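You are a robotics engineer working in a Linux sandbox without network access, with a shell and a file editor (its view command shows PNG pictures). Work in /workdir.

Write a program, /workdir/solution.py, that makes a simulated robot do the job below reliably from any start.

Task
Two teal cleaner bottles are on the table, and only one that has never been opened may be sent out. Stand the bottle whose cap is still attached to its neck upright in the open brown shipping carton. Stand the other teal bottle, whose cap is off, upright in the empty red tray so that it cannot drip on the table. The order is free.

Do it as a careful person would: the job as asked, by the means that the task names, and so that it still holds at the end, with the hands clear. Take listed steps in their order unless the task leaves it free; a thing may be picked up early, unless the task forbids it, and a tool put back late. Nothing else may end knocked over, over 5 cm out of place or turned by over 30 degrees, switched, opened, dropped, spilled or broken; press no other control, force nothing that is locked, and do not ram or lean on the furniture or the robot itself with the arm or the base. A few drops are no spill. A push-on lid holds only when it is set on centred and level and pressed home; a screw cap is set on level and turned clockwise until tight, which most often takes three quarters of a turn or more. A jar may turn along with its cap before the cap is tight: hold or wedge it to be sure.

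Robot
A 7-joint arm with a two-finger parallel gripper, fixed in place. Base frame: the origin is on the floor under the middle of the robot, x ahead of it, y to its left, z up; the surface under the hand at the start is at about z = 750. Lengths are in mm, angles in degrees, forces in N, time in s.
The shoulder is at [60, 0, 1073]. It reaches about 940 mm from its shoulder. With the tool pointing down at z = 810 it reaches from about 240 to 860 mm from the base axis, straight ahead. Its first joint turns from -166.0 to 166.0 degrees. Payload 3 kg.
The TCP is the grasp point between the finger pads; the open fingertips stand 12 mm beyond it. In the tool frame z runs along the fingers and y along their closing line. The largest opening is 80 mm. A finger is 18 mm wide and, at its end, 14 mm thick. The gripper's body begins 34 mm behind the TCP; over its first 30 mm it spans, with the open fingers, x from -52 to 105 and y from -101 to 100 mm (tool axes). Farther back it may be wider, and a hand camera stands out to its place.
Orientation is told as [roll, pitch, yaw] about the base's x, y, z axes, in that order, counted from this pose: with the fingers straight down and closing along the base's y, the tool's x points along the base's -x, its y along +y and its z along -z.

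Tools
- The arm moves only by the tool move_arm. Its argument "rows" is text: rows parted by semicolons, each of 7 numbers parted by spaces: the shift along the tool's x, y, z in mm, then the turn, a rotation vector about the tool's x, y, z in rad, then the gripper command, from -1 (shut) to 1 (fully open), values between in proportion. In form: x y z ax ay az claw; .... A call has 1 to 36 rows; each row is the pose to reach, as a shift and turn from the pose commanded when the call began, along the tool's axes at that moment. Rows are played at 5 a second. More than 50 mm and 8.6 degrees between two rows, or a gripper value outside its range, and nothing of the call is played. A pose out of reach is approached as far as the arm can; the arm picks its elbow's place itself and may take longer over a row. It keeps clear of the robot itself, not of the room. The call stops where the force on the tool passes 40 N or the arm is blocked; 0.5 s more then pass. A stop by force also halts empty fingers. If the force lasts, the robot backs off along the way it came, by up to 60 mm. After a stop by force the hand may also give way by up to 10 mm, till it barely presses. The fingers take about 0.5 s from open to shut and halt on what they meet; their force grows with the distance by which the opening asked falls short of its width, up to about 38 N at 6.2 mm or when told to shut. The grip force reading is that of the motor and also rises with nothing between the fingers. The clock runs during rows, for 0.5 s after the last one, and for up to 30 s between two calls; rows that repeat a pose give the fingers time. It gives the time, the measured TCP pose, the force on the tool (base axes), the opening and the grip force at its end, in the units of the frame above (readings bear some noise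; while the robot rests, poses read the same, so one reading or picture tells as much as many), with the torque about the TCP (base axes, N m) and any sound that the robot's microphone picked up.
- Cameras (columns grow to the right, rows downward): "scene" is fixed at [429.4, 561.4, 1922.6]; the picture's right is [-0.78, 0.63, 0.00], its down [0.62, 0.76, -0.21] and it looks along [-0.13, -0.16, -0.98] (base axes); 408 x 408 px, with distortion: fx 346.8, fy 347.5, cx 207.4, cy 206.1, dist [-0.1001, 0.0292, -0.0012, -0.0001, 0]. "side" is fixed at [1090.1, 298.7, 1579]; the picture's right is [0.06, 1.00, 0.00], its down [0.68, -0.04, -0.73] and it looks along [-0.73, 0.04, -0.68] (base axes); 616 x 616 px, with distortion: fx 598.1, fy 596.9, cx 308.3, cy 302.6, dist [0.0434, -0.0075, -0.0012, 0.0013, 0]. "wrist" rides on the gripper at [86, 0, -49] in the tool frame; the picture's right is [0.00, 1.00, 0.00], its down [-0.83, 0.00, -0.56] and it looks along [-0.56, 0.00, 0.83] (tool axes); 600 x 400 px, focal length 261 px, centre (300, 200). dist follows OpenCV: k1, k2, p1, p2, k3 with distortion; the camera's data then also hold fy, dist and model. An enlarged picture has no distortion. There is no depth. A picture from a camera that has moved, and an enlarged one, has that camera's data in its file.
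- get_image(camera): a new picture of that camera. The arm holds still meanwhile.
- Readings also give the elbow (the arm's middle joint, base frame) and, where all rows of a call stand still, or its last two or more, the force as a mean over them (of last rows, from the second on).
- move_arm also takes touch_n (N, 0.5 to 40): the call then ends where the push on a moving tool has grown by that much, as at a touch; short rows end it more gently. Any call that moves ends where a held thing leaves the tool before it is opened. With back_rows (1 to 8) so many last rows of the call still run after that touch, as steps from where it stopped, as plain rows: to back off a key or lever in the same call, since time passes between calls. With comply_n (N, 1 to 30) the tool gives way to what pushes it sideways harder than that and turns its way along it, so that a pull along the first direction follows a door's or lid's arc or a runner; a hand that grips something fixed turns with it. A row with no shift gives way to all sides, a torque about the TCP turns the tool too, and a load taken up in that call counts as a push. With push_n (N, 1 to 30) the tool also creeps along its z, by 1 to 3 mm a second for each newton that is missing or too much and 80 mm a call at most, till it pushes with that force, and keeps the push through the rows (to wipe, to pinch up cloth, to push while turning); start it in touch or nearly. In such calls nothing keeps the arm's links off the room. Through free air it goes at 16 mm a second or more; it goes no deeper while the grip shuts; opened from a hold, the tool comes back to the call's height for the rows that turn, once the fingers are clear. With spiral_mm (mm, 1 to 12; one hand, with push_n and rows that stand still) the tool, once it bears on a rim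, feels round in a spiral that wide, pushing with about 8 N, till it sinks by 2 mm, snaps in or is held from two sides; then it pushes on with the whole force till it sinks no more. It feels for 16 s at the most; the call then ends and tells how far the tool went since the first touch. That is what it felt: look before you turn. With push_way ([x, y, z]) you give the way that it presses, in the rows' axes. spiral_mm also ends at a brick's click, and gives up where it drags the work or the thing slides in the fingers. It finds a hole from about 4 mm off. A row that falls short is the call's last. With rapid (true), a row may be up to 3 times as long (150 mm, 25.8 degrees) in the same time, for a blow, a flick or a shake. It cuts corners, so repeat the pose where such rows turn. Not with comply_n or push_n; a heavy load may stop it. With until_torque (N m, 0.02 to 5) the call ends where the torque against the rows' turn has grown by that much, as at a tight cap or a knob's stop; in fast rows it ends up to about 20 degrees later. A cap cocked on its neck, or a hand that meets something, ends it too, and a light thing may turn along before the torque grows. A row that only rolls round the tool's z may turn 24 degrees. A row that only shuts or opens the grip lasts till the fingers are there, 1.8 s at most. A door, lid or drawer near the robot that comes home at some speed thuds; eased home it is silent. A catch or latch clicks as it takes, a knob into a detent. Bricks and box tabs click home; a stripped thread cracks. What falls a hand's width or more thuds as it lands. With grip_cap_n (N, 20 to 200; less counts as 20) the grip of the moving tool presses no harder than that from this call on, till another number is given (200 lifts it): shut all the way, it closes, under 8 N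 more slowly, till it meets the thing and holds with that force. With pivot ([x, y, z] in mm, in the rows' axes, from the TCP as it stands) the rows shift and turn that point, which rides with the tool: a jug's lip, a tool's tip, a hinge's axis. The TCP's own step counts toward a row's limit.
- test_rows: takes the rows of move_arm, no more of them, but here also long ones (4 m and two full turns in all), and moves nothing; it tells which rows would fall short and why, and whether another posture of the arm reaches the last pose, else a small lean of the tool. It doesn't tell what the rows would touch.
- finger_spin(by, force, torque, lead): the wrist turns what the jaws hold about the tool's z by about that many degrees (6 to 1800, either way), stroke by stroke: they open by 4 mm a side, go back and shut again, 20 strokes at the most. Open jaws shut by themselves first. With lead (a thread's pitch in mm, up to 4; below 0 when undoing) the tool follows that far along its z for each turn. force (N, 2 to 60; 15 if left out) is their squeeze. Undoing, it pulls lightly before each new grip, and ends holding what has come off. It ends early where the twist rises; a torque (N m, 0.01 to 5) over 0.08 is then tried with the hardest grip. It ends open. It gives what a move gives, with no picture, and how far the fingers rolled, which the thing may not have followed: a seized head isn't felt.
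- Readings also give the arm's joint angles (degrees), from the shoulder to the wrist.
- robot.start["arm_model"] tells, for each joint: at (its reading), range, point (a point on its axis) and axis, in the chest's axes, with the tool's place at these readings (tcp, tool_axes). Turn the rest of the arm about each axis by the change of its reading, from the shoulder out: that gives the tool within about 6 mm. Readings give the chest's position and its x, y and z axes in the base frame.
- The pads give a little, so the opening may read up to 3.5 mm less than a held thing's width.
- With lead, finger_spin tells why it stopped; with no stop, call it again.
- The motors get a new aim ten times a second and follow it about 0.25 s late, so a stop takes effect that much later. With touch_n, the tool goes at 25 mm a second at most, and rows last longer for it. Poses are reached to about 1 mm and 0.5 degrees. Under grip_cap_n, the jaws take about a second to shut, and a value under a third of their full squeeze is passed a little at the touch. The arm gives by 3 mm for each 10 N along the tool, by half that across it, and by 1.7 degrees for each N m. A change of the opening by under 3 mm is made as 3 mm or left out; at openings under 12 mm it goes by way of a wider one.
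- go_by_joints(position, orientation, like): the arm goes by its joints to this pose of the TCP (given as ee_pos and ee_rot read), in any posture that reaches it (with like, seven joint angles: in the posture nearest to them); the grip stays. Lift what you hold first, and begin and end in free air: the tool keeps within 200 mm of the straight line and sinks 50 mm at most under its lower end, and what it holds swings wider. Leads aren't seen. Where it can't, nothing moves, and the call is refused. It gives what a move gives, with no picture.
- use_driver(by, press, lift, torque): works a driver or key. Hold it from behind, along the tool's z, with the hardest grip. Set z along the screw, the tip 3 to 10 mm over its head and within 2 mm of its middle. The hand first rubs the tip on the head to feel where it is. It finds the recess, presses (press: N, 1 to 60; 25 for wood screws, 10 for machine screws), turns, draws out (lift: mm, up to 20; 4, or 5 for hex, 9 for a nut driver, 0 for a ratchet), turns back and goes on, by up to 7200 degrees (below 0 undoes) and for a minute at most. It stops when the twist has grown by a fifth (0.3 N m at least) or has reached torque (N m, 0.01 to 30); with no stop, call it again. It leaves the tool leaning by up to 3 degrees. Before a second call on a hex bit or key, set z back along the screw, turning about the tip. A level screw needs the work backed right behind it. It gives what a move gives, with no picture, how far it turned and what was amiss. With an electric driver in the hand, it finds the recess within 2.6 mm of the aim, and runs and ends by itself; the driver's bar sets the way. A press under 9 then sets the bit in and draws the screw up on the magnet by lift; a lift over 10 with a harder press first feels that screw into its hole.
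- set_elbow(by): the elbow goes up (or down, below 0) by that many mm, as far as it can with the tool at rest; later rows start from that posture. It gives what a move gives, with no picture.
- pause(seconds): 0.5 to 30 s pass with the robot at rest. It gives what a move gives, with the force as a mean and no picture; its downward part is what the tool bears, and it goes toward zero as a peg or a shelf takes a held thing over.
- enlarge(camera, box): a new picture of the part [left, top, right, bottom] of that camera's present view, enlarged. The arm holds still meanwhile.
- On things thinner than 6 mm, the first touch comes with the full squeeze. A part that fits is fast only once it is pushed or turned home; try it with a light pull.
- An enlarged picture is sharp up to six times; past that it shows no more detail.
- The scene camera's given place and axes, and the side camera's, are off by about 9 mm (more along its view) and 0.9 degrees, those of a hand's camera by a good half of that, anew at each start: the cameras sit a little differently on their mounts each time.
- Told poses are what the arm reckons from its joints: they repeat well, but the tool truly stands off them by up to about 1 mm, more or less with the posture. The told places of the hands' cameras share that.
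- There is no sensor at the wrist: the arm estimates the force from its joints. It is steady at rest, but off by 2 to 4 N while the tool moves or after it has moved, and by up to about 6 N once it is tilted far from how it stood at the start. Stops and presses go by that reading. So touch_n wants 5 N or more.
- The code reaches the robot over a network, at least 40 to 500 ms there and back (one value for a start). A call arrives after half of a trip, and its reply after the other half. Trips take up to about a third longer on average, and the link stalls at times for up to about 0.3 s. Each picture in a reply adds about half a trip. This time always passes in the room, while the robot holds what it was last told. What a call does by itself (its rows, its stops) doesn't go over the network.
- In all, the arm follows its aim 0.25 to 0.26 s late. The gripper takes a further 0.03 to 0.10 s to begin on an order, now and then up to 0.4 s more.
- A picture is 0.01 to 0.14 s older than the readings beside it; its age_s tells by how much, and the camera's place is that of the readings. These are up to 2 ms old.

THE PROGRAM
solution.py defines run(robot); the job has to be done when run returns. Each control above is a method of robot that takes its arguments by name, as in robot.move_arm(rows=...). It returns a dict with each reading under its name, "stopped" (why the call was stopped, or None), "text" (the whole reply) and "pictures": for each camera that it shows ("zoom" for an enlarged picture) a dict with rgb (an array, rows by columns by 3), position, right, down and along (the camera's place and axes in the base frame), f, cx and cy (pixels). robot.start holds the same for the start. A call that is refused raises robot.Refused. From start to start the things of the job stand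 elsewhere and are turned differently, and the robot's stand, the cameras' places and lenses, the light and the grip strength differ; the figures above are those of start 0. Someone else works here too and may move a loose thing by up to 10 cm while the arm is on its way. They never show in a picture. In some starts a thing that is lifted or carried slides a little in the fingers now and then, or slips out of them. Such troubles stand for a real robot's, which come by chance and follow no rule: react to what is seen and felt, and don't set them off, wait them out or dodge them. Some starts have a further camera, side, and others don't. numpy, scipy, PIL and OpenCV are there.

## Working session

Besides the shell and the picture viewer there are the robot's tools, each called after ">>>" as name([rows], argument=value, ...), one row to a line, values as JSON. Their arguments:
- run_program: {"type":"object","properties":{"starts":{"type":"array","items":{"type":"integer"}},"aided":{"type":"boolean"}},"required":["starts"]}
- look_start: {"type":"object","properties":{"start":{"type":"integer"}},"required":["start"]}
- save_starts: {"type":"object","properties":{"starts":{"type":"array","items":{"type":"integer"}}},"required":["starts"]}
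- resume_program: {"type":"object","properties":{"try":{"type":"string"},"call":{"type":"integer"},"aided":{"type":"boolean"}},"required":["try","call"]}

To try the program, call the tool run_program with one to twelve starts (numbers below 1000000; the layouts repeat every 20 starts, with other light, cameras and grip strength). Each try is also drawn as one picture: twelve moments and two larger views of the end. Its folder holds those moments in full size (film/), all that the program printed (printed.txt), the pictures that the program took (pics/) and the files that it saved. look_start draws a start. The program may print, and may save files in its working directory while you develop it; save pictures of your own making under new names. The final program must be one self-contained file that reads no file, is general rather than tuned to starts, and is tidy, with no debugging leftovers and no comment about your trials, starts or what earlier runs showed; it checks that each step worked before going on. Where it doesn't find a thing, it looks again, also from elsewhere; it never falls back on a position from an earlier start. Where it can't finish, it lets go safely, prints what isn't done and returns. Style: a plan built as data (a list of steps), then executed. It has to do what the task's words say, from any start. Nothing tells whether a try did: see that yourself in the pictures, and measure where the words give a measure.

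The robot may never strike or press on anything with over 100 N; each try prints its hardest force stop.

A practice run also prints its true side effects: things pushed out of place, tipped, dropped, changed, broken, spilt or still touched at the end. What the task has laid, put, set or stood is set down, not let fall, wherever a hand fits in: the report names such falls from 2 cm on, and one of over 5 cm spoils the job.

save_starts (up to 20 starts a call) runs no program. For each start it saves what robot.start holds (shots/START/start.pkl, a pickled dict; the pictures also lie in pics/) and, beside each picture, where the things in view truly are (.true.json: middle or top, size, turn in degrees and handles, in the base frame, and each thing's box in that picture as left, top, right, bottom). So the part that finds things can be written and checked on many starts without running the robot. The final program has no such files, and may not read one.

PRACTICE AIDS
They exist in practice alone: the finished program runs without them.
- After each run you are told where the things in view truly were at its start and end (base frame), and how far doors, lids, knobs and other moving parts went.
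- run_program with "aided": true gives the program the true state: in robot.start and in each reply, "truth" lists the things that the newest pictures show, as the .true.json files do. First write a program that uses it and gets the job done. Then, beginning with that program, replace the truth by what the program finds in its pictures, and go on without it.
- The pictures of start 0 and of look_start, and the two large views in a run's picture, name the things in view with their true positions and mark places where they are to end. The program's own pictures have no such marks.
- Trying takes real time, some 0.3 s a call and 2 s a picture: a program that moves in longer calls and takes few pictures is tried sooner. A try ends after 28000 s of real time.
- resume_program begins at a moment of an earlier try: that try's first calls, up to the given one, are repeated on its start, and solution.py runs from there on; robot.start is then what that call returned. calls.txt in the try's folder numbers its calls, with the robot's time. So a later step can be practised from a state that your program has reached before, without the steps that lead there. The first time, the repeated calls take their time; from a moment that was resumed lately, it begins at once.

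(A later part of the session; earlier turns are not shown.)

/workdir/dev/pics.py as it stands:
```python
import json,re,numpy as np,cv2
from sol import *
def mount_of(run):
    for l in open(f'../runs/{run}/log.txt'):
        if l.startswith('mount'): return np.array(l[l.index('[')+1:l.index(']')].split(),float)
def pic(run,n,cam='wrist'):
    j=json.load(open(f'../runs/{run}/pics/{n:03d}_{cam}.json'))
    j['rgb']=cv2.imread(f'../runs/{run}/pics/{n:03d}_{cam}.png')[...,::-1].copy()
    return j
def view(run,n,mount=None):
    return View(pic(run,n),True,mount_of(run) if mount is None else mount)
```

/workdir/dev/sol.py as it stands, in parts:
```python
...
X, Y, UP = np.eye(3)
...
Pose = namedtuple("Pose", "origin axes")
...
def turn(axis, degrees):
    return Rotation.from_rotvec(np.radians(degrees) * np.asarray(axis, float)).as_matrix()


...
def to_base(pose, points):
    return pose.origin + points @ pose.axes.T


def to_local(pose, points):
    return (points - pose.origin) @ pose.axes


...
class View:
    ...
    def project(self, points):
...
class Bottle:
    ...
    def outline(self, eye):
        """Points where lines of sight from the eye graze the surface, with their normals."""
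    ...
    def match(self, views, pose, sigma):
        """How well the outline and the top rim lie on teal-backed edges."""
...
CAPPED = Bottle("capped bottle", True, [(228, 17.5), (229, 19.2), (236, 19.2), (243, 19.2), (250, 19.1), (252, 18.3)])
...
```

View /workdir/view/routes.png

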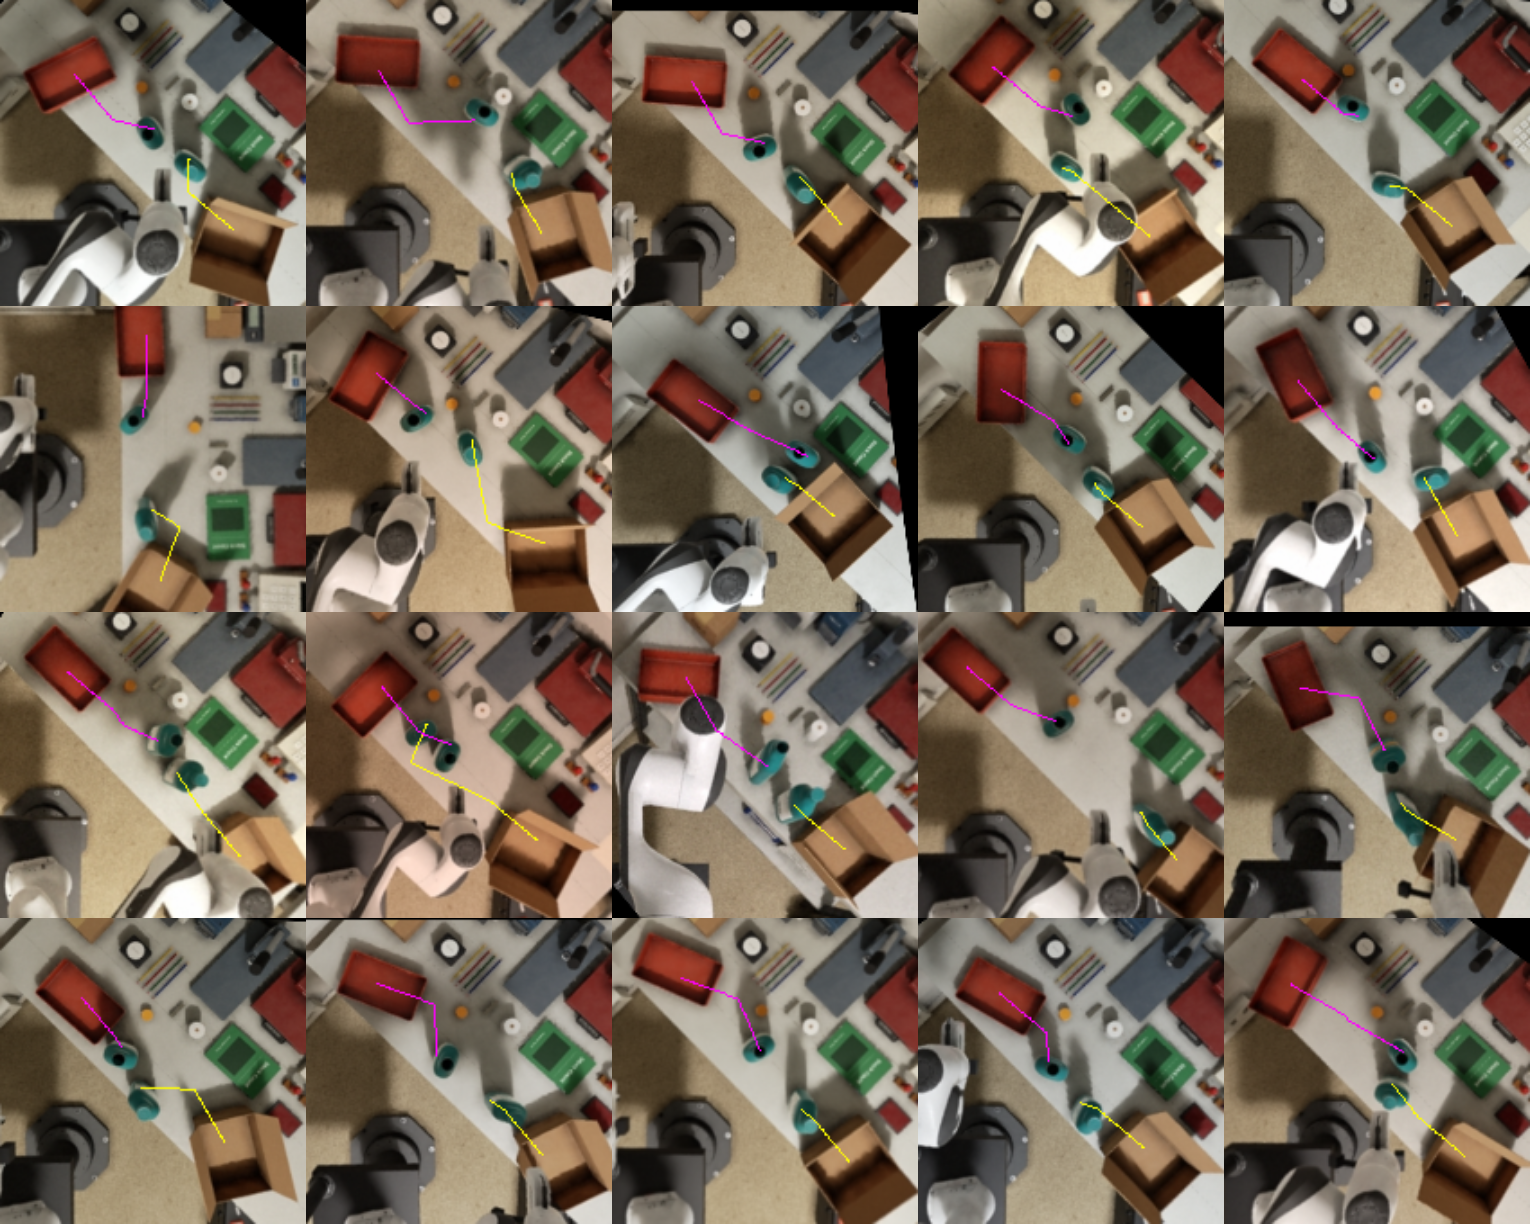

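>>> run_program(starts=[31,32,33,34,35,36,37,38,39,40])

```text
start 31: the program ran to its end; ended at 99 s after 52 calls; force stops 0; side effects: none; picture: runs/030_start31/film.png
truly, at the start (base frame, mm): cleaner bottle middle [274.0, 548.0, 874.0], turned -151.0 degrees; shipping carton top [640.0, 161.0, 752.0], turned -27.0 degrees; cleaner bottle middle [354.0, 479.0, 874.0], turned 63.0 degrees; outgoing post tray top [124.0, 670.0, 752.0], turned 46.0 degrees; lid middle [274.0, 548.0, 989.0], turned -151.0 degrees; shipping carton front flap middle [591.0, 66.0, 891.0], turned to 115.0 degrees (shut 0.0, open 130.0); shipping carton back flap middle [689.0, 255.0, 891.0], turned to 115.0 degrees (shut 0.0, open 130.0); shipping carton middle [640.0, 161.0, 800.0], turned -27.0 degrees
truly, at the end (base frame, mm): cleaner bottle middle [637.0, 161.0, 877.0], turned 155.0 degrees; shipping carton top [640.0, 161.0, 752.0], turned -28.0 degrees; cleaner bottle middle [122.0, 668.0, 878.0], turned 89.0 degrees; outgoing post tray top [124.0, 670.0, 752.0], turned 46.0 degrees; lid middle [637.0, 161.0, 992.0], turned 155.0 degrees; shipping carton front flap middle [591.0, 66.0, 891.0], turned to 115.0 degrees (shut 0.0, open 130.0); shipping carton back flap middle [689.0, 255.0, 891.0], turned to 115.0 degrees (shut 0.0, open 130.0); shipping carton middle [640.0, 161.0, 800.0], turned -28.0 degrees
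truly, parts that move: shipping carton front flap turns from 0 (shut) to 130 (open) degrees: 115 at the start, 115 to 115 on the way, 115 at the end; shipping carton back flap turns from 0 (shut) to 130 (open) degrees: 115 at the start, 115 to 115 on the way, 115 at the end; adding machine total key slides from 0 (shut) to 3 (open) mm: -0 at the start, -0 to -0 on the way, -0 at the end; adding machine zero key slides from 0 (shut) to 3 (open) mm: -0 at the start, -0 to -0 on the way, -0 at the end; postal scale tare key slides from 0 (shut) to 3 (open) mm: -0 at the start, -0 to -0 on the way, -0 at the end
Both bottles stand where they belong.

start 32: the program ran to its end; ended at 92 s after 52 calls; force stops 0; side effects: none; picture: runs/030_start32/film.png
truly, at the start (base frame, mm): cleaner bottle middle [414.0, 402.0, 874.0], turned 94.0 degrees; shipping carton top [583.0, 255.0, 752.0], turned 131.0 degrees; cleaner bottle middle [326.0, 531.0, 874.0], turned 76.0 degrees; outgoing post tray top [54.0, 825.0, 752.0], turned 176.0 degrees; lid middle [414.0, 402.0, 989.0], turned 94.0 degrees
truly, at the end (base frame, mm): cleaner bottle middle [581.0, 256.0, 877.0], turned 72.0 degrees; shipping carton top [583.0, 255.0, 752.0], turned 131.0 degrees; cleaner bottle middle [56.0, 832.0, 878.0], turned 102.0 degrees; outgoing post tray top [54.0, 825.0, 752.0], turned 176.0 degrees; lid middle [581.0, 256.0, 992.0], turned 72.0 degrees; shipping carton back flap middle [503.0, 185.0, 891.0], turned to 115.0 degrees (shut 0.0, open 130.0); shipping carton front flap middle [664.0, 325.0, 891.0], turned to 115.0 degrees (shut 0.0, open 130.0); shipping carton middle [583.0, 255.0, 800.0], turned 131.0 degrees
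truly, parts that move: shipping carton back flap turns from 0 (shut) to 130 (open) degrees: 115 at the start, 115 to 115 on the way, 115 at the end; shipping carton front flap turns from 0 (shut) to 130 (open) degrees: 115 at the start, 115 to 115 on the way, 115 at the end; adding machine zero key slides from 0 (shut) to 3 (open) mm: -0 at the start, -0 to -0 on the way, -0 at the end; postal scale tare key slides from 0 (shut) to 3 (open) mm: -0 at the start, -0 to -0 on the way, -0 at the end; postal scale power key slides from 0 (shut) to 3 (open) mm: -0 at the start, -0 to -0 on the way, -0 at the end
Both bottles stand where they belong.

start 33: the program ran to its end; ended at 128 s after 83 calls; force stops 0; side effects: none; picture: runs/030_start33/film.png
truly, at the start (base frame, mm): cleaner bottle middle [620.0, 354.0, 874.0], turned 114.0 degrees; shipping carton top [740.0, 197.0, 752.0], turned 52.0 degrees; cleaner bottle middle [334.0, 661.0, 874.0], turned -146.0 degrees; outgoing post tray top [40.0, 838.0, 752.0], turned 137.0 degrees; lid middle [620.0, 354.0, 989.0], turned 114.0 degrees; shipping carton back flap middle [656.0, 264.0, 891.0], turned to 115.0 degrees (shut 0.0, open 130.0)
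truly, at the end (base frame, mm): cleaner bottle middle [740.0, 200.0, 877.0], turned 99.0 degrees; shipping carton top [740.0, 197.0, 752.0], turned 52.0 degrees; cleaner bottle middle [41.0, 838.0, 878.0], turned -122.0 degrees; outgoing post tray top [40.0, 838.0, 752.0], turned 137.0 degrees; lid middle [740.0, 200.0, 992.0], turned 99.0 degrees; shipping carton back flap middle [656.0, 264.0, 891.0], turned to 115.0 degrees (shut 0.0, open 130.0); shipping carton front flap middle [824.0, 131.0, 891.0], turned to 115.0 degrees (shut 0.0, open 130.0); shipping carton middle [740.0, 197.0, 800.0], turned 52.0 degrees
truly, parts that move: shipping carton back flap turns from 0 (shut) to 130 (open) degrees: 115 at the start, 115 to 115 on the way, 115 at the end; shipping carton front flap turns from 0 (shut) to 130 (open) degrees: 115 at the start, 115 to 115 on the way, 115 at the end; adding machine zero key slides from 0 (shut) to 3 (open) mm: -0 at the start, -0 to -0 on the way, -0 at the end; adding machine total key slides from 0 (shut) to 3 (open) mm: -0 at the start, -0 to -0 on the way, -0 at the end; adding machine plus key slides from 0 (shut) to 3 (open) mm: -0 at the start, -0 to -0 on the way, -0 at the end; heavy stapler lever turns from 0 (shut) to 32 (open) degrees: -0 at the start, -0 to -0 on the way, -0 at the end; postal scale tare key slides from 0 (shut) to 3 (open) mm: -0 at the start, -0 to -0 on the way, -0 at the end
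set_down: the capped bottle does not come to stand
Both bottles stand where they belong.

start 34: the program ran to its end; ended at 90 s after 52 calls; force stops 0; side effects: none; picture: runs/030_start34/film.png
truly, at the start (base frame, mm): cleaner bottle middle [356.0, 453.0, 874.0], turned -38.0 degrees; shipping carton top [532.0, 338.0, 752.0], turned 64.0 degrees; cleaner bottle middle [298.0, 636.0, 874.0], turned -158.0 degrees; outgoing post tray top [16.0, 842.0, 752.0], turned 113.0 degrees; lid middle [356.0, 453.0, 989.0], turned -38.0 degrees
truly, at the end (base frame, mm): cleaner bottle middle [531.0, 339.0, 877.0], turned -59.0 degrees; shipping carton top [532.0, 338.0, 752.0], turned 64.0 degrees; cleaner bottle middle [17.0, 843.0, 878.0], turned -135.0 degrees; outgoing post tray top [16.0, 842.0, 752.0], turned 113.0 degrees; lid middle [531.0, 339.0, 992.0], turned -59.0 degrees; shipping carton back flap middle [436.0, 385.0, 891.0], turned to 115.0 degrees (shut 0.0, open 130.0); shipping carton front flap middle [628.0, 291.0, 891.0], turned to 115.0 degrees (shut 0.0, open 130.0); shipping carton middle [532.0, 338.0, 800.0], turned 64.0 degrees
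truly, parts that move: shipping carton back flap turns from 0 (shut) to 130 (open) degrees: 115 at the start, 115 to 115 on the way, 115 at the end; shipping carton front flap turns from 0 (shut) to 130 (open) degrees: 115 at the start, 115 to 115 on the way, 115 at the end; adding machine zero key slides from 0 (shut) to 3 (open) mm: -0 at the start, -0 to -0 on the way, -0 at the end; adding machine total key slides from 0 (shut) to 3 (open) mm: -0 at the start, -0 to -0 on the way, -0 at the end; label printer print key slides from 0 (shut) to 3 (open) mm: -0 at the start, -0 to -0 on the way, -0 at the end; postal scale tare key slides from 0 (shut) to 3 (open) mm: -0 at the start, -0 to -0 on the way, -0 at the end; postal scale power key slides from 0 (shut) to 3 (open) mm: -0 at the start, -0 to -0 on the way, -0 at the end
Both bottles stand where they belong.

start 35: the program ran to its end; ended at 384 s after 234 calls; force stops 0; side effects: floor cleaner tipped; picture: runs/030_start35/film.png
truly, at the start (base frame, mm): cleaner bottle middle [409.0, 449.0, 874.0], turned 139.0 degrees; shipping carton top [684.0, 272.0, 752.0], turned 103.0 degrees; cleaner bottle middle [344.0, 587.0, 874.0], turned -20.0 degrees; outgoing post tray top [211.0, 751.0, 752.0], turned 138.0 degrees; lid middle [409.0, 449.0, 989.0], turned 139.0 degrees; shipping carton back flap middle [580.0, 249.0, 891.0], turned to 115.0 degrees (shut 0.0, open 130.0); outgoing post tray middle [211.0, 751.0, 775.0], turned 48.0 degrees
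truly, at the end (base frame, mm): cleaner bottle middle [532.0, 559.0, 781.0], turned 129.0 degrees; shipping carton top [684.0, 272.0, 752.0], turned 103.0 degrees; cleaner bottle middle [212.0, 753.0, 878.0], turned -11.0 degrees; outgoing post tray top [211.0, 751.0, 752.0], turned 138.0 degrees
truly, parts that move: shipping carton back flap turns from 0 (shut) to 130 (open) degrees: 115 at the start, 115 to 115 on the way, 115 at the end; shipping carton front flap turns from 0 (shut) to 130 (open) degrees: 115 at the start, 115 to 115 on the way, 115 at the end; postal scale tare key slides from 0 (shut) to 3 (open) mm: -0 at the start, -0 to -0 on the way, -0 at the end
carry: the bottle slipped out of the fingers
locate: the capped bottle was not found
locate: the capped bottle was not found
locate: the capped bottle was not found
locate: the capped bottle was not found
locate: the capped bottle was not found
carry: the bottle slipped out of the fingers
carry: the bottle slipped out of the fingers
Not done: the capped bottle does not stand in the brown carton.

start 36: the program ran to its end; ended at 90 s after 52 calls; force stops 0; side effects: none; picture: runs/030_start36/film.png
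truly, at the start (base frame, mm): cleaner bottle middle [436.0, 445.0, 874.0], turned 168.0 degrees; shipping carton top [612.0, 261.0, 752.0], turned -65.0 degrees; cleaner bottle middle [258.0, 595.0, 874.0], turned -114.0 degrees; outgoing post tray top [62.0, 834.0, 752.0], turned -23.0 degrees; outgoing post tray middle [62.0, 834.0, 775.0], turned -113.0 degrees; lid middle [436.0, 445.0, 989.0], turned 168.0 degrees
truly, at the end (base frame, mm): cleaner bottle middle [609.0, 264.0, 877.0], turned 143.0 degrees; shipping carton top [612.0, 261.0, 752.0], turned -65.0 degrees; cleaner bottle middle [58.0, 836.0, 878.0], turned -95.0 degrees; outgoing post tray top [62.0, 834.0, 752.0], turned -23.0 degrees; lid middle [609.0, 264.0, 992.0], turned 143.0 degrees; shipping carton front flap middle [515.0, 216.0, 891.0], turned to 115.0 degrees (shut 0.0, open 130.0); shipping carton back flap middle [708.0, 306.0, 891.0], turned to 115.0 degrees (shut 0.0, open 130.0); shipping carton middle [612.0, 261.0, 800.0], turned -65.0 degrees
truly, parts that move: shipping carton front flap turns from 0 (shut) to 130 (open) degrees: 115 at the start, 115 to 115 on the way, 115 at the end; shipping carton back flap turns from 0 (shut) to 130 (open) degrees: 115 at the start, 115 to 115 on the way, 115 at the end; adding machine zero key slides from 0 (shut) to 3 (open) mm: -0 at the start, -0 to -0 on the way, -0 at the end; adding machine total key slides from 0 (shut) to 3 (open) mm: -0 at the start, -0 to -0 on the way, -0 at the end; postal scale tare key slides from 0 (shut) to 3 (open) mm: -0 at the start, -0 to -0 on the way, -0 at the end; postal scale power key slides from 0 (shut) to 3 (open) mm: -0 at the start, -0 to -0 on the way, -0 at the end
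Both bottles stand where they belong.

start 37: the program ran to its end; ended at 109 s after 51 calls; force stops 0; side effects: none; picture: runs/030_start37/film.png
truly, at the start (base frame, mm): cleaner bottle middle [479.0, 398.0, 874.0], turned 77.0 degrees; shipping carton top [637.0, 223.0, 752.0], turned 36.0 degrees; cleaner bottle middle [341.0, 594.0, 874.0], turned -147.0 degrees; outgoing post tray top [80.0, 834.0, 752.0], turned 157.0 degrees
truly, at the end (base frame, mm): cleaner bottle middle [636.0, 224.0, 877.0], turned 55.0 degrees; shipping carton top [637.0, 223.0, 752.0], turned 36.0 degrees; cleaner bottle middle [80.0, 839.0, 878.0], turned -123.0 degrees; outgoing post tray top [80.0, 834.0, 752.0], turned 157.0 degrees; lid middle [636.0, 224.0, 992.0], turned 55.0 degrees; shipping carton back flap middle [575.0, 309.0, 891.0], turned to 115.0 degrees (shut 0.0, open 130.0); shipping carton front flap middle [699.0, 136.0, 891.0], turned to 115.0 degrees (shut 0.0, open 130.0); shipping carton middle [637.0, 223.0, 800.0], turned 36.0 degrees
truly, parts that move: shipping carton back flap turns from 0 (shut) to 130 (open) degrees: 115 at the start, 115 to 115 on the way, 115 at the end; shipping carton front flap turns from 0 (shut) to 130 (open) degrees: 115 at the start, 115 to 115 on the way, 115 at the end; adding machine zero key slides from 0 (shut) to 3 (open) mm: -0 at the start, -0 to -0 on the way, -0 at the end; adding machine total key slides from 0 (shut) to 3 (open) mm: -0 at the start, -0 to -0 on the way, -0 at the end; label printer print key slides from 0 (shut) to 3 (open) mm: -0 at the start, -0 to -0 on the way, -0 at the end; postal scale tare key slides from 0 (shut) to 3 (open) mm: -0 at the start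, -0 to -0 on the way, -0 at the end; postal scale power key slides from 0 (shut) to 3 (open) mm: -0 at the start, -0 to -0 on the way, -0 at the end
Both bottles stand where they belong.

start 38: the program ran to its end; ended at 104 s after 63 calls; force stops 0; side effects: none; picture: runs/030_start38/film.png
truly, at the start (base frame, mm): cleaner bottle middle [416.0, 323.0, 874.0], turned -113.0 degrees; shipping carton top [622.0, 175.0, 752.0], turned 135.0 degrees; cleaner bottle middle [305.0, 463.0, 874.0], turned 158.0 degrees; outgoing post tray top [144.0, 687.0, 752.0], turned -29.0 degrees; shipping carton back flap middle [546.0, 99.0, 891.0], turned to 115.0 degrees (shut 0.0, open 130.0); lid middle [416.0, 323.0, 989.0], turned -113.0 degrees; shipping carton middle [622.0, 175.0, 800.0], turned 135.0 degrees; shipping carton front flap middle [697.0, 250.0, 891.0], turned to 115.0 degrees (shut 0.0, open 130.0)
truly, at the end (base frame, mm): cleaner bottle middle [621.0, 173.0, 877.0], turned -138.0 degrees; shipping carton top [622.0, 175.0, 752.0], turned 135.0 degrees; cleaner bottle middle [145.0, 685.0, 878.0], turned 173.0 degrees; outgoing post tray top [144.0, 687.0, 752.0], turned -29.0 degrees; lid middle [621.0, 173.0, 992.0], turned -138.0 degrees; shipping carton back flap middle [546.0, 99.0, 891.0], turned to 115.0 degrees (shut 0.0, open 130.0); shipping carton front flap middle [697.0, 250.0, 891.0], turned to 115.0 degrees (shut 0.0, open 130.0); shipping carton middle [622.0, 175.0, 800.0], turned 135.0 degrees
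truly, parts that move: shipping carton back flap turns from 0 (shut) to 130 (open) degrees: 115 at the start, 115 to 115 on the way, 115 at the end; shipping carton front flap turns from 0 (shut) to 130 (open) degrees: 115 at the start, 115 to 115 on the way, 115 at the end; adding machine zero key slides from 0 (shut) to 3 (open) mm: -0 at the start, -0 to -0 on the way, -0 at the end; adding machine total key slides from 0 (shut) to 3 (open) mm: -0 at the start, -0 to -0 on the way, -0 at the end; adding machine one key slides from 0 (shut) to 3 (open) mm: -0 at the start, -0 to -0 on the way, -0 at the end; postal scale tare key slides from 0 (shut) to 3 (open) mm: -0 at the start, -0 to -0 on the way, -0 at the end
carry: the bottle slipped out of the fingers
Both bottles stand where they belong.

start 39: the program ran to its end; ended at 111 s after 71 calls; force stops 0; side effects: none; picture: runs/030_start39/film.png
truly, at the start (base frame, mm): cleaner bottle middle [374.0, 431.0, 874.0], turned 165.0 degrees; shipping carton top [614.0, 193.0, 752.0], turned -31.0 degrees; cleaner bottle middle [405.0, 542.0, 874.0], turned -52.0 degrees; outgoing post tray top [35.0, 766.0, 752.0], turned -118.0 degrees; lid middle [374.0, 431.0, 989.0], turned 165.0 degrees; lid middle [318.0, 672.0, 762.0], turned -135.0 degrees
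truly, at the end (base frame, mm): cleaner bottle middle [611.0, 193.0, 877.0], turned 131.0 degrees; shipping carton top [614.0, 193.0, 752.0], turned -31.0 degrees; cleaner bottle middle [35.0, 765.0, 878.0], turned -23.0 degrees; outgoing post tray top [35.0, 766.0, 752.0], turned -118.0 degrees; lid middle [611.0, 193.0, 992.0], turned 131.0 degrees; shipping carton front flap middle [560.0, 101.0, 891.0], turned to 115.0 degrees (shut 0.0, open 130.0); shipping carton back flap middle [669.0, 285.0, 891.0], turned to 115.0 degrees (shut 0.0, open 130.0); shipping carton middle [614.0, 193.0, 800.0], turned -31.0 degrees
truly, parts that move: shipping carton back flap turns from 0 (shut) to 130 (open) degrees: 115 at the start, 115 to 115 on the way, 115 at the end; shipping carton front flap turns from 0 (shut) to 130 (open) degrees: 115 at the start, 115 to 115 on the way, 115 at the end; adding machine zero key slides from 0 (shut) to 3 (open) mm: -0 at the start, -0 to -0 on the way, -0 at the end; adding machine total key slides from 0 (shut) to 3 (open) mm: -0 at the start, -0 to -0 on the way, -0 at the end; heavy stapler lever turns from 0 (shut) to 32 (open) degrees: -0 at the start, -0 to -0 on the way, -0 at the end; postal scale tare key slides from 0 (shut) to 3 (open) mm: -0 at the start, -0 to -0 on the way, -0 at the end; postal scale power key slides from 0 (shut) to 3 (open) mm: -0 at the start, -0 to -0 on the way, -0 at the end
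carry: the bottle slipped out of the fingers
Both bottles stand where they belong.

start 40: the program ran to its end; ended at 97 s after 51 calls; force stops 0; side effects: none; picture: runs/030_start40/film.png
truly, at the start (base frame, mm): cleaner bottle middle [471.0, 427.0, 874.0], turned -37.0 degrees; shipping carton top [620.0, 190.0, 752.0], turned 162.0 degrees; cleaner bottle middle [355.0, 526.0, 874.0], turned 119.0 degrees; outgoing post tray top [89.0, 710.0, 752.0], turned 26.0 degrees; lid middle [471.0, 427.0, 989.0], turned -37.0 degrees; lid middle [318.0, 672.0, 762.0], turned -135.0 degrees; paper roll middle [474.0, 622.0, 778.0], turned -135.0 degrees; staple strip middle [417.0, 686.0, 755.0], turned -45.0 degrees; outgoing post tray middle [89.0, 710.0, 775.0], turned -64.0 degrees
truly, at the end (base frame, mm): cleaner bottle middle [620.0, 191.0, 877.0], turned -65.0 degrees; shipping carton top [620.0, 190.0, 752.0], turned 162.0 degrees; cleaner bottle middle [86.0, 710.0, 878.0], turned 147.0 degrees; outgoing post tray top [89.0, 710.0, 752.0], turned 26.0 degrees; lid middle [620.0, 191.0, 992.0], turned -65.0 degrees; shipping carton back flap middle [586.0, 89.0, 891.0], turned to 115.0 degrees (shut 0.0, open 130.0); shipping carton front flap middle [654.0, 292.0, 891.0], turned to 115.0 degrees (shut 0.0, open 130.0); shipping carton middle [620.0, 190.0, 800.0], turned 162.0 degrees
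truly, parts that move: shipping carton front flap turns from 0 (shut) to 130 (open) degrees: 115 at the start, 115 to 115 on the way, 115 at the end; shipping carton back flap turns from 0 (shut) to 130 (open) degrees: 115 at the start, 115 to 115 on the way, 115 at the end; heavy stapler lever turns from 0 (shut) to 32 (open) degrees: -0 at the start, -0 to -0 on the way, -0 at the end; adding machine zero key slides from 0 (shut) to 3 (open) mm: -0 at the start, -0 to -0 on the way, -0 at the end; adding machine total key slides from 0 (shut) to 3 (open) mm: -0 at the start, -0 to -0 on the way, -0 at the end; postal scale tare key slides from 0 (shut) to 3 (open) mm: -0 at the start, -0 to -0 on the way, -0 at the end
Both bottles stand where they belong.
```

```bash
cd /workdir/runs; sed -n 1,110p 030_start33/log.txt | cut -c1-200; echo ------; sed -n 1,50p 030_start35/log.txt | cut -c1-200
```

```text
== survey []
   6.1 [233.8, 376.4, 1193.1, -88.3, 21.1] F [-0.4, -0.2, -0.8] w 80.0 26  
   10.0 [153.7, 512.2, 1250.5, -15.0, 33.6] F [-0.5, -0.4, -1.1] w 80.0 17  
   12.1 [360.7, 424.4, 1248.9, -14.9, 34.1] F [0.4, -0.7, -2.3] w 80.0 7  
   14.2 [511.7, 258.1, 1250.5, -14.9, 34.1] F [-0.3, -0.1, -0.7] w 80.0 7  
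mount [ 2.5   -1.    11.75   0.375] 0.7782935
capped bottle [618.  354.4 750. ] 110 0.0 match 1.28 shade 1.04
open bottle [332.  660.4 750. ] -148 0.0 match 1.44 shade 0.30
== locate ['capped bottle', 'brown carton']
   19.9 [674.3, 178.4, 1200.4, -14.9, 24.6] F [0.2, 0.4, -1.2] w 80.0 6  
brown carton [739. 202.  51.] [0.99 0.58 0.98]
   22.0 [583.9, 333.8, 1199.5, -15.4, 22.1] F [0.4, -0.2, -1.1] w 80.0 6  
capped bottle [618.  355.6 750. ] 113 0.0 match 1.39 shade 0.99
== grasp ['capped bottle', 'brown carton']
   23.8 [618.5, 355.9, 1049.7, -14.9, -0.0] F [-0.1, 0.5, -0.7] w 80.0 5  
capped bottle [618.8 355.2 750. ] 114 0.0 match 1.20 shade 1.08
   25.7 [619.0, 354.1, 985.3, -14.8, 0.1] F [-1.4, -0.5, -0.2] w 80.0 6  
   27.5 [618.9, 354.3, 985.3, -14.8, 0.1] F [-1.6, 0.4, -0.4] w 39.2 4  
== carry ['capped bottle', 'brown carton']
   30.5 [618.7, 355.7, 1190.2, -14.9, 0.1] F [-0.9, 0.1, -3.4] w 39.2 12  
held [ 0.6 -0.2 -3.6] [619.2 356.4 951.3] 0.3 0.67
brown carton [741. 199.  52.] [0.52 0.52 0.95]
   34.3 [738.1, 200.5, 1091.2, -15.0, 0.1] F [-0.9, 0.6, -4.9] w 39.2 14  
held [-2.1  1.3 -5.7] [736.7 200.3 846.6] 1.4 0.67
brown carton [738. 201.  51.] [0.49 0.65 0.9 ]
== set_down ['capped bottle', 'brown carton']
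   36.3 [738.0, 201.0, 1022.6, -15.0, 0.1] F [-1.4, 0.4, -2.4] w 39.2 6  
   39.6 [737.8, 201.1, 988.2, -15.0, 0.1] F [-0.7, 0.9, 2.6] w 39.2 14  
held [0.3 1.1 0. ] [736.6 204.2 743.6] 1.6 0.61
   40.8 [737.9, 201.5, 988.1, -15.1, 0.1] F [-2.1, 0.6, 6.1] w 39.2 2  
held [-0.2 -0.5 -0.2] [736.6 203.6 743.3] 1.5 0.62
   42.0 [738.3, 201.4, 988.1, -15.0, 0.2] F [-3.6, 0.9, 9.7] w 39.2 2  
held [-0.6  0.   0. ] [736.8 203.5 743.3] 1.5 0.61
!! the capped bottle does not come to stand
   46.6 [618.6, 354.3, 1182.8, -15.0, 0.0] F [-0.8, -1.4, -2.8] w 39.2 19  
   49.6 [618.7, 354.2, 1019.8, -14.9, -0.1] F [-0.1, -0.2, -3.9] w 39.2 12  
   52.9 [618.4, 355.0, 985.3, -14.9, -0.1] F [-2.5, -1.2, 2.6] w 39.2 14  
held [ 1.2 -2.3 -0. ] [616.3 353.9 740.5] 1.8 0.59
   54.1 [618.6, 355.2, 985.3, -15.0, -0.1] F [-2.4, -1.4, 6.4] w 39.2 2  
held [-10.4 -11.3  -1. ] [606.1 342.8 739.5] 4.5 0.59
   55.3 [618.8, 355.2, 985.3, -14.9, 0.0] F [-1.3, -0.5, 7.6] w 39.2 2  
held [-0.9  1.   0.4] [605.9 343.9 739.8] 4.8 0.62
   57.6 [618.5, 355.2, 985.4, -15.0, -0.1] F [0.5, -0.8, -1.4] w 44.2 4  
   58.8 [618.5, 355.2, 985.4, -15.0, -0.1] F [0.4, -0.7, -1.5] w 80.0 2  
let go [ 2.   0.7 11.4] 0.58
   60.7 [618.3, 354.6, 1049.2, -14.9, -0.1] F [-0.7, -0.3, -0.7] w 80.0 6  
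== locate ['capped bottle', 'brown carton']
   62.1 [618.3, 354.8, 1130.0, -14.9, -0.1] F [0.0, 0.1, -1.2] w 80.0 4  
   63.9 [674.0, 182.0, 1199.6, -14.9, 24.9] F [-0.2, -1.2, -0.9] w 80.0 6  
brown carton [739. 201.  52.] [0.99 0.59 0.98]
   65.7 [571.6, 322.6, 1199.5, -14.8, 22.1] F [-1.6, -0.8, -1.2] w 80.0 6  
capped bottle [615.5 354.3 750. ] 115 0.0 match 1.32 shade 0.97
== grasp ['capped bottle', 'brown carton']
   67.5 [614.8, 354.0, 1049.4, -14.9, -0.4] F [-1.4, 0.1, 0.0] w 80.0 5  
capped bottle [616.3 353.9 750. ] 114 0.0 match 1.16 shade 1.05
   69.4 [616.8, 353.7, 985.4, -15.3, 0.3] F [-0.5, -0.6, -1.1] w 80.0 6  
   71.2 [616.7, 353.8, 985.5, -15.3, 0.3] F [-0.6, 0.0, -0.6] w 39.2 4  
== carry ['capped bottle', 'brown carton']
   74.3 [616.9, 354.5, 1185.1, -15.4, 0.3] F [0.9, -0.2, -5.2] w 39.2 12  
held [ 0.6 -0.8 -3.6] [617.1 353.8 946. ] 0.0 0.7
brown carton [741. 199.  52.] [0.51 0.52 0.97]
   78.0 [739.9, 202.8, 1095.3, -15.1, 0.4] F [0.9, -1.1, -2.7] w 39.2 14  
held [-0.4 -0.8 -2. ] [739.9 200.4 854.2] 0.4 0.68
brown carton [738. 201.  51.] [0.5  0.65 0.93]
== set_down ['capped bottle', 'brown carton']
   80.4 [739.7, 202.0, 1019.0, -15.1, 0.3] F [0.2, -1.2, -3.0] w 39.2 7  
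   83.7 [739.9, 201.6, 988.4, -15.0, 0.3] F [-1.4, 0.6, -1.8] w 39.2 14 stopped in row 14: the force on the tool changed by as much as was ask 
== let_go ['capped bottle', 'brown carton']
   85.3 [739.8, 201.7, 988.3, -15.0, 0.3] F [-1.3, 1.1, 0.0] w 44.2 4  
   86.5 [739.8, 201.7, 988.4, -15.0, 0.3] F [-1.3, 1.1, 0.0] w 80.0 2  
let go [-0.4  1.8  6.1] 0.6
   88.4 [739.6, 202.0, 1058.4, -15.1, 0.3] F [-1.1, 0.2, -2.0] w 80.0 6  
== confirm ['capped bottle', 'brown carton']
   89.6 [731.0, 198.8, 1129.8, -15.0, 0.3] F [-1.7, 0.2, -1.3] w 80.0 3  
   91.3 [673.7, 180.2, 1199.6, -14.9, 24.9] F [0.2, 0.1, -2.3] w 80.0 6  
capped bottle [738.3 201.6 750. ] 100 0.0 match 1.47 shade 0.98
brown carton [739. 201.  52.] [0.99 0.59 0.96]
confirm lean 0.0 room 41.1 [738. 201. 753.]
== locate ['open bottle', 'red tray']
   96.3 [46.9, 641.3, 1202.1, -15.0, 38.5] F [-1.0, -0.6, -1.3] w 80.0 21  
red tray [ 38. 838. 137.] [1.   0.6  0.99]
   98.6 [304.1, 591.1, 1200.1, -15.2, 25.1] F [-0.9, -0.3, -1.1] w 80.0 8  
open bottle [331.6 660.8 750. ] -146 0.0 match 1.56 shade 0.04
== grasp ['open bottle', 'red tray']
   100.7 [311.5, 635.4, 1041.3, -14.7, 29.9] F [-0.8, -0.9, -0.6] w 80.0 6  
open bottle [331.6 660.4 750. ] -147 0.0 match 1.68 shade 0.11
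   102.5 [331.4, 660.9, 985.6, -15.0, 30.1] F [0.1, 0.2, -1.0] w 80.0 6  
   104.3 [331.5, 660.8, 985.7, -15.0, 30.1] F [0.3, 0.0, -0.9] w 33.5 4  
== carry ['open bottle', 'red tray']
   107.4 [211.4, 702.2, 1059.4, -15.1, 30.2] F [-0.5, -1.5, -3.5] w 33.5 12  
held [-0.6  1.2 -0.4] [211.8 703.1 823.3] 0.2 1.23
red tray [ 38. 839. 137.] [0.9  0.57 0.99]
   111.0 [38.6, 837.2, 1059.9, -15.0, 30.4] F [-1.2, -2.1, -3.0] w 33.5 13  
held [ 0.  -2.4  0.4] [ 36.2 837.2 824.2] 0.8 1.2
red tray [ 38. 838. 137.] [0.72 0.55 0.94]
== set_down ['open bottle', 'red tray']
   112.8 [38.5, 837.0, 1014.4, -14.9, 30.1] F [-0.1, -0.7, -3.0] w 33.5 5  
   115.8 [38.6, 837.4, 990.1, -14.9, 30.3] F [-0.2, -2.9, -1.2] w 33.5 14 stopped in row 12: the force on the tool changed by as much as was ask 
== let_go ['open bottle', 'red tray']
   117.2 [39.5, 837.2, 990.2, -15.0, 30.3] F [0.1, -1.9, -1.9] w 39.5 4  
   118.3 [39.5, 837.2, 990.2, -14.9, 30.3] F [0.0, -1.9, -1.8] w 79.5 2  
let go [0.4 0.1 1.2] 1.25
   120.3 [31.1, 802.5, 1050.2, -15.0, 30.4] F [-0.6, -0.6, -1.9] w 79.5 6  
== confirm ['open bottle', 'red tray']
   121.8 [34.3, 699.7, 1130.6, -15.1, 30.5] F [-0.5, -0.7, -1.1] w 79.5 5  
   123.2 [43.8, 640.1, 1199.5, -15.3, 37.5] F [-0.7, -1.7, -0.9] w 79.5 4  
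open bottle [ 39.4 839.3 750. ] -125 0.0 match 1.44 shade 0.16
red tray [ 38. 838. 137.] [0.86 0.61 0.97]
confirm lean 0.0 room 21.1 [ 39. 839. 750.]
== confirm ['capped bottle', 'brown carton']
------
== survey []
   1.5 [236.3, 409.2, 1129.9, -246.7, -0.0] F [2.3, 1.0, 0.6] w 80.0 4  
   7.5 [162.1, 476.2, 1204.5, -103.4, 20.8] F [4.0, 1.2, 0.5] w 80.0 26  
   11.7 [116.5, 516.6, 1250.1, -15.0, 34.0] F [2.5, 2.6, 0.7] w 80.0 17  
   14.3 [329.8, 445.3, 1249.8, -14.9, 34.3] F [1.7, 4.1, 2.0] w 80.0 7  
   16.8 [492.3, 289.4, 1249.7, -15.0, 33.8] F [3.5, 3.1, 2.9] w 80.0 7  
mount [3.5    3.25   3.5    0.1875] 0.8715364
capped bottle [409.6 446.8 750. ] -40 0.0 match 1.25 shade 1.11
open bottle [343.2 585.6 750. ] -21 0.0 match 1.46 shade 0.18
== locate ['capped bottle', 'brown carton']
   22.7 [647.5, 254.5, 1200.2, -14.9, 22.0] F [2.8, 4.4, 1.3] w 80.0 6  
brown carton [684. 272. 103.] [1.   0.61 0.97]
   25.7 [385.0, 415.2, 1200.3, -15.0, 22.2] F [2.7, 2.0, 2.1] w 80.0 9  
capped bottle [408.8 448.  750. ] -40 0.0 match 1.27 shade 0.96
open bottle [343.6 586.4 750. ] -21 0.0 match 1.22 shade 0.23
== grasp ['capped bottle', 'brown carton']
   28.1 [408.0, 447.6, 1049.1, -15.1, -0.3] F [1.2, 2.4, -0.4] w 80.0 5  
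capped bottle [409.2 448.8 750. ] -40 0.0 match 1.07 shade 1.24
   30.5 [409.4, 449.0, 985.3, -15.1, 0.2] F [1.8, 1.0, 2.9] w 80.0 6  
   32.4 [409.3, 449.1, 985.4, -15.1, 0.2] F [1.7, 1.1, 3.0] w 38.5 4  
== carry ['capped bottle', 'brown carton']
   34.2 [432.1, 448.4, 1059.4, -14.8, -0.1] F [1.9, 3.1, 0.8] w 0.0 12 stopped in row 5: the held thing left the tool; the commanded pose is  
!! the bottle slipped out of the fingers
   36.9 [432.1, 448.5, 1059.3, -14.7, -0.1] F [1.3, 3.3, 0.1] w 80.0 8  ['heard: thud']
   38.9 [432.5, 448.2, 1119.9, -14.7, -0.1] F [2.2, 2.1, 0.4] w 80.0 6  
== locate ['capped bottle', 'brown carton']
   41.4 [646.4, 255.8, 1199.7, -15.3, 22.1] F [1.7, 1.3, 1.2] w 80.0 9  
brown carton [683. 272. 103.] [1.   0.61 0.97]
   44.3 [404.0, 415.8, 1200.3, -14.8, 22.2] F [3.5, 2.6, 2.2] w 80.0 9  
capped bottle [416.4 449.7 750. ] -50 0.0 match 0.26 shade 0.99
capped bottle [351.6 574.8 750. ] -30 0.0 match 0.61 shade 0.33
capped bottle [363.2 548.4 750. ] 76 0.0 match 0.41 shade 0.80
capped bottle [531.6 536.8 750. ] 54 0.0 match 0.37 shade nan
   47.0 [192.1, 504.1, 1249.6, -15.0, 33.8] F [3.0, 4.4, 2.4] w 80.0 7  
   49.5 [391.7, 400.5, 1250.1, -14.8, 33.7] F [2.6, 3.2, 1.2] w 80.0 7  
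   52.0 [529.5, 222.2, 1250.3, -14.9, 34.3] F [1.9, 4.3, 2.1] w 80.0 7  
capped bottle [343.2 581.6 750. ] 160 0.0 match 0.73 shade 0.45
   54.5 [528.7, 31.1, 1249.7, -15.0, 37.8] F [1.4, 3.1, 2.3] w 80.0 6  
   58.7 [515.2, 391.2, 1250.8, -15.1, 42.1] F [1.6, 1.7, 3.3] w 80.0 11  
   62.1 [196.6, 583.2, 1250.8, -15.0, 42.2] F [1.5, 2.6, 0.6] w 80.0 11  
   67.2 [-128.6, 431.0, 1250.9, -14.9, 38.2] F [4.2, 1.3, 0.8] w 80.0 11  
   70.7 [267.7, 342.7, 1251.2, -14.8, 19.9] F [2.5, 2.4, 0.4] w 80.0 12  
   73.3 [115.5, 517.0, 1249.4, -15.0, 34.1] F [4.9, 2.2, 1.7] w 80.0 7  
   75.8 [329.7, 443.9, 1251.1, -14.8, 34.0] F [2.4, 3.9, 2.5] w 80.0 7  
   78.3 [492.1, 288.7, 1249.1, -14.9, 34.0] F [0.6, 3.2, 1.9] w 80.0 7  
capped bottle [344. 582. 750.] 159 0.0 match 0.61 shade 0.28
capped bottle [366.8 554.8 750. ] 92 0.0 match 0.52 shade 1.02
   81.3 [526.9, 30.6, 1251.4, -15.4, 38.1] F [2.0, 4.3, 3.7] w 80.0 8  
   84.6 [513.3, 392.5, 1250.7, -15.1, 41.9] F [1.2, 2.2, 0.9] w 80.0 11  
   88.0 [196.5, 582.6, 1250.7, -14.9, 42.2] F [3.8, 1.5, 2.5] w 80.0 11  
```

View /workdir/runs/030_start35/film.png

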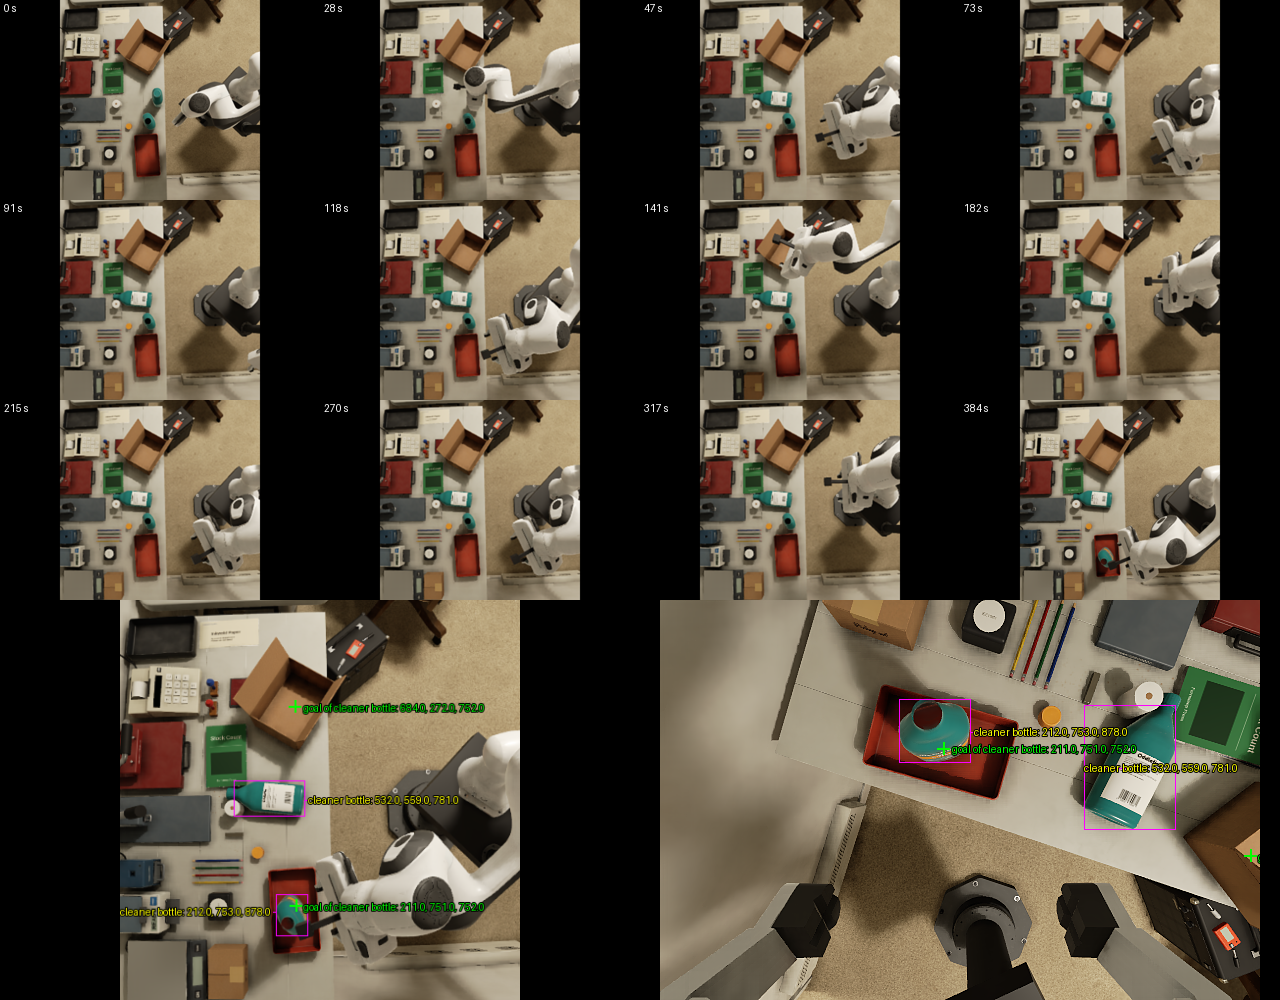

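```bash
cd /workdir/dev; ls ../runs/030_start33/pics | grep png | head -20 | tr '\n' ' '; cat > ovh.py <<'E'
import sys
from pics import *
def draw(v,bottle,pose,col=(255,0,255),img=None,k=2):
    if img is None: img=cv2.resize(v.picture['rgb'],None,fx=k,fy=k,interpolation=cv2.INTER_CUBIC)
    p,n=bottle.outline(to_local(pose,v.camera.origin))
    for u in v.project(to_base(pose,np.vstack([p,bottle.rings[-1]]))):
        cv2.circle(img,tuple((u*k).astype(int).tolist()),1,col,-1)
    return img
if __name__=='__main__':
    run='030_start33'
    import glob
    ns=sorted(int(f.split('/')[-1][:3]) for f in glob.glob(f'../runs/{run}/pics/*wrist.png'))
    v=view(run,ns[7]); print(ns[7],v.camera.origin)
    pose=Pose(np.array([619.5,355.5,955.]),turn(UP,114))
    a=draw(v,CAPPED,pose); print(CAPPED.match([v],pose,1))
    v=view(run,ns[8]); print(ns[8],v.camera.origin)
    pose=Pose(np.array([738.5,200.5,856.]),turn(UP,99))
    b=draw(v,CAPPED,pose); print(CAPPED.match([v],pose,1))
    cv2.imwrite('../view/held.png',np.hstack([a[:,250:950],b[:,250:950]])[...,::-1])
E
python3 ovh.py; ls ../runs/029_start1/film; for r in 029_start1 029_start5 029_start6 029_start9 029_start11 018_start4 024_start1 024_start2 024_start5 024_start6 024_start8 024_start9 019_start21 019_start26 019_start30; do echo $r $(tail -1 ../runs/$r/calls.txt | cut -c1-40); done
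```

```text
000_scene.png 000_side.png 000_wrist.png 004_wrist.png 007_wrist.png 009_wrist.png 012_wrist.png 014_wrist.png 016_wrist.png 021_wrist.png 024_wrist.png 028_wrist.png 030_wrist.png 032_wrist.png 038_wrist.png 040_wrist.png 042_wrist.png 046_wrist.png 051_wrist.png 053_wrist.png 21 [ 695.563475  378.4985   1229.402225]
0.5169593945589551
24 [ 817.607375  201.594175 1130.424225]
0.6446889656415642
00_0s.png
01_7s.png
02_7s.png
03_14s.png
04_25s.png
05_30s.png
06_30s.png
07_36s.png
08_41s.png
09_48s.png
10_48s.png
11_48s.png
029_start1 26 48.1 s get_image
029_start5 86 130.4 s get_image
029_start6 76 111.2 s get_image
029_start9 61 90.4 s get_image
029_start11 76 135.8 s get_image
018_start4 446 766.4 s get_image
024_start1 36 65.5 s get_image
024_start2 71 126.7 s get_image
024_start5 71 118.4 s get_image
024_start6 16 32.2 s get_image
024_start8 56 106.0 s get_image
024_start9 16 31.5 s get_image
019_start21 193 278.1 s get_image
019_start26 63 108.4 s get_image
019_start30 138 266.5 s get_image
```

View /workdir/view/held.png

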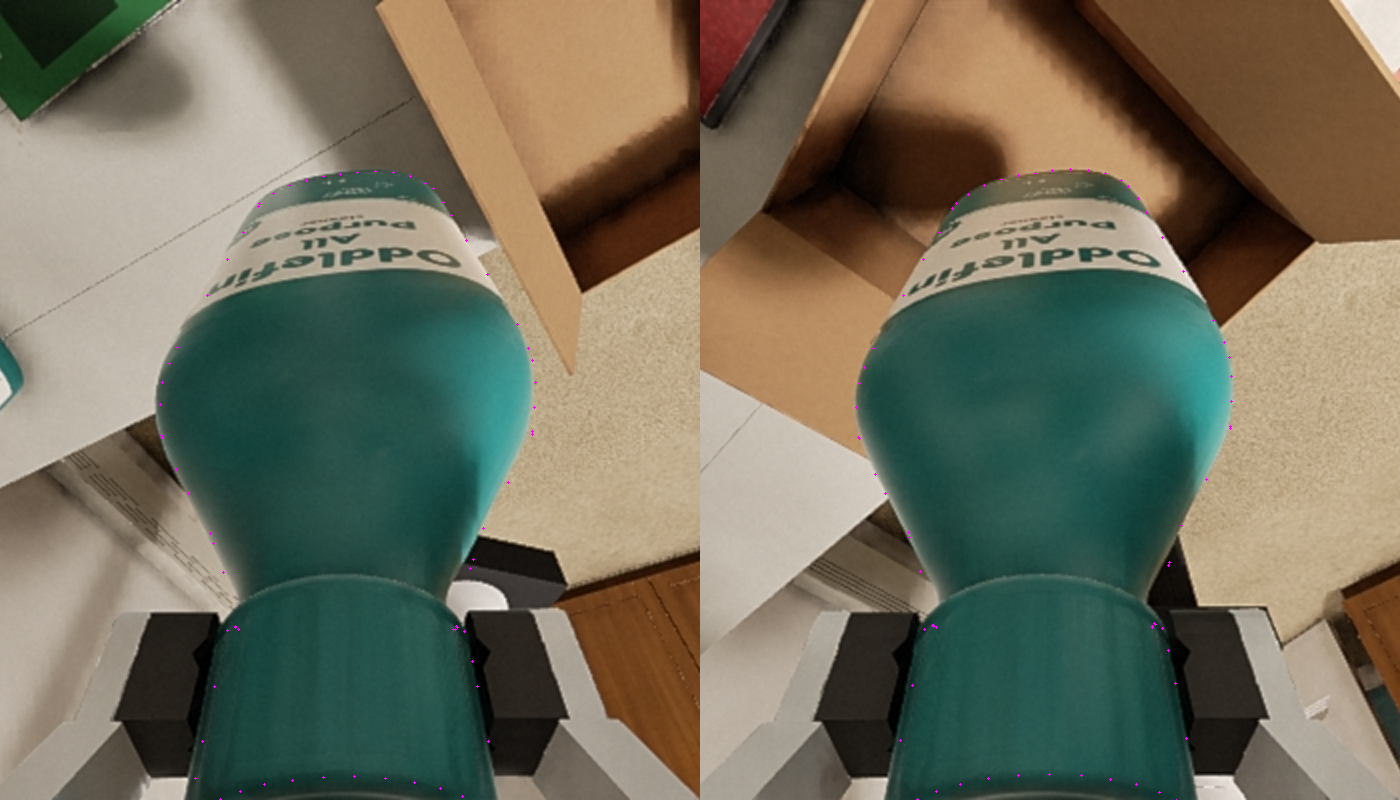

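```bash
cd /workdir/runs; python3 - <<'E'
import cv2,numpy as np
rs="029_start1 029_start5 029_start6 029_start9 029_start11 018_start4 024_start1 024_start2 024_start5 024_start6 024_start8 024_start9 019_start21 019_start26 019_start30 030_start35".split()
T=[]
for r in rs:
    im=cv2.imread(r+'/film.png')[600:1000,120:520].copy()
    cv2.putText(im,r,(5,20),0,0.7,(255,255,255),2); T.append(cv2.resize(im,(380,380)))
cv2.imwrite('../view/lying.png',np.vstack([np.hstack(T[i:i+4]) for i in range(0,16,4)]))
E
```

```text
(no output)
```

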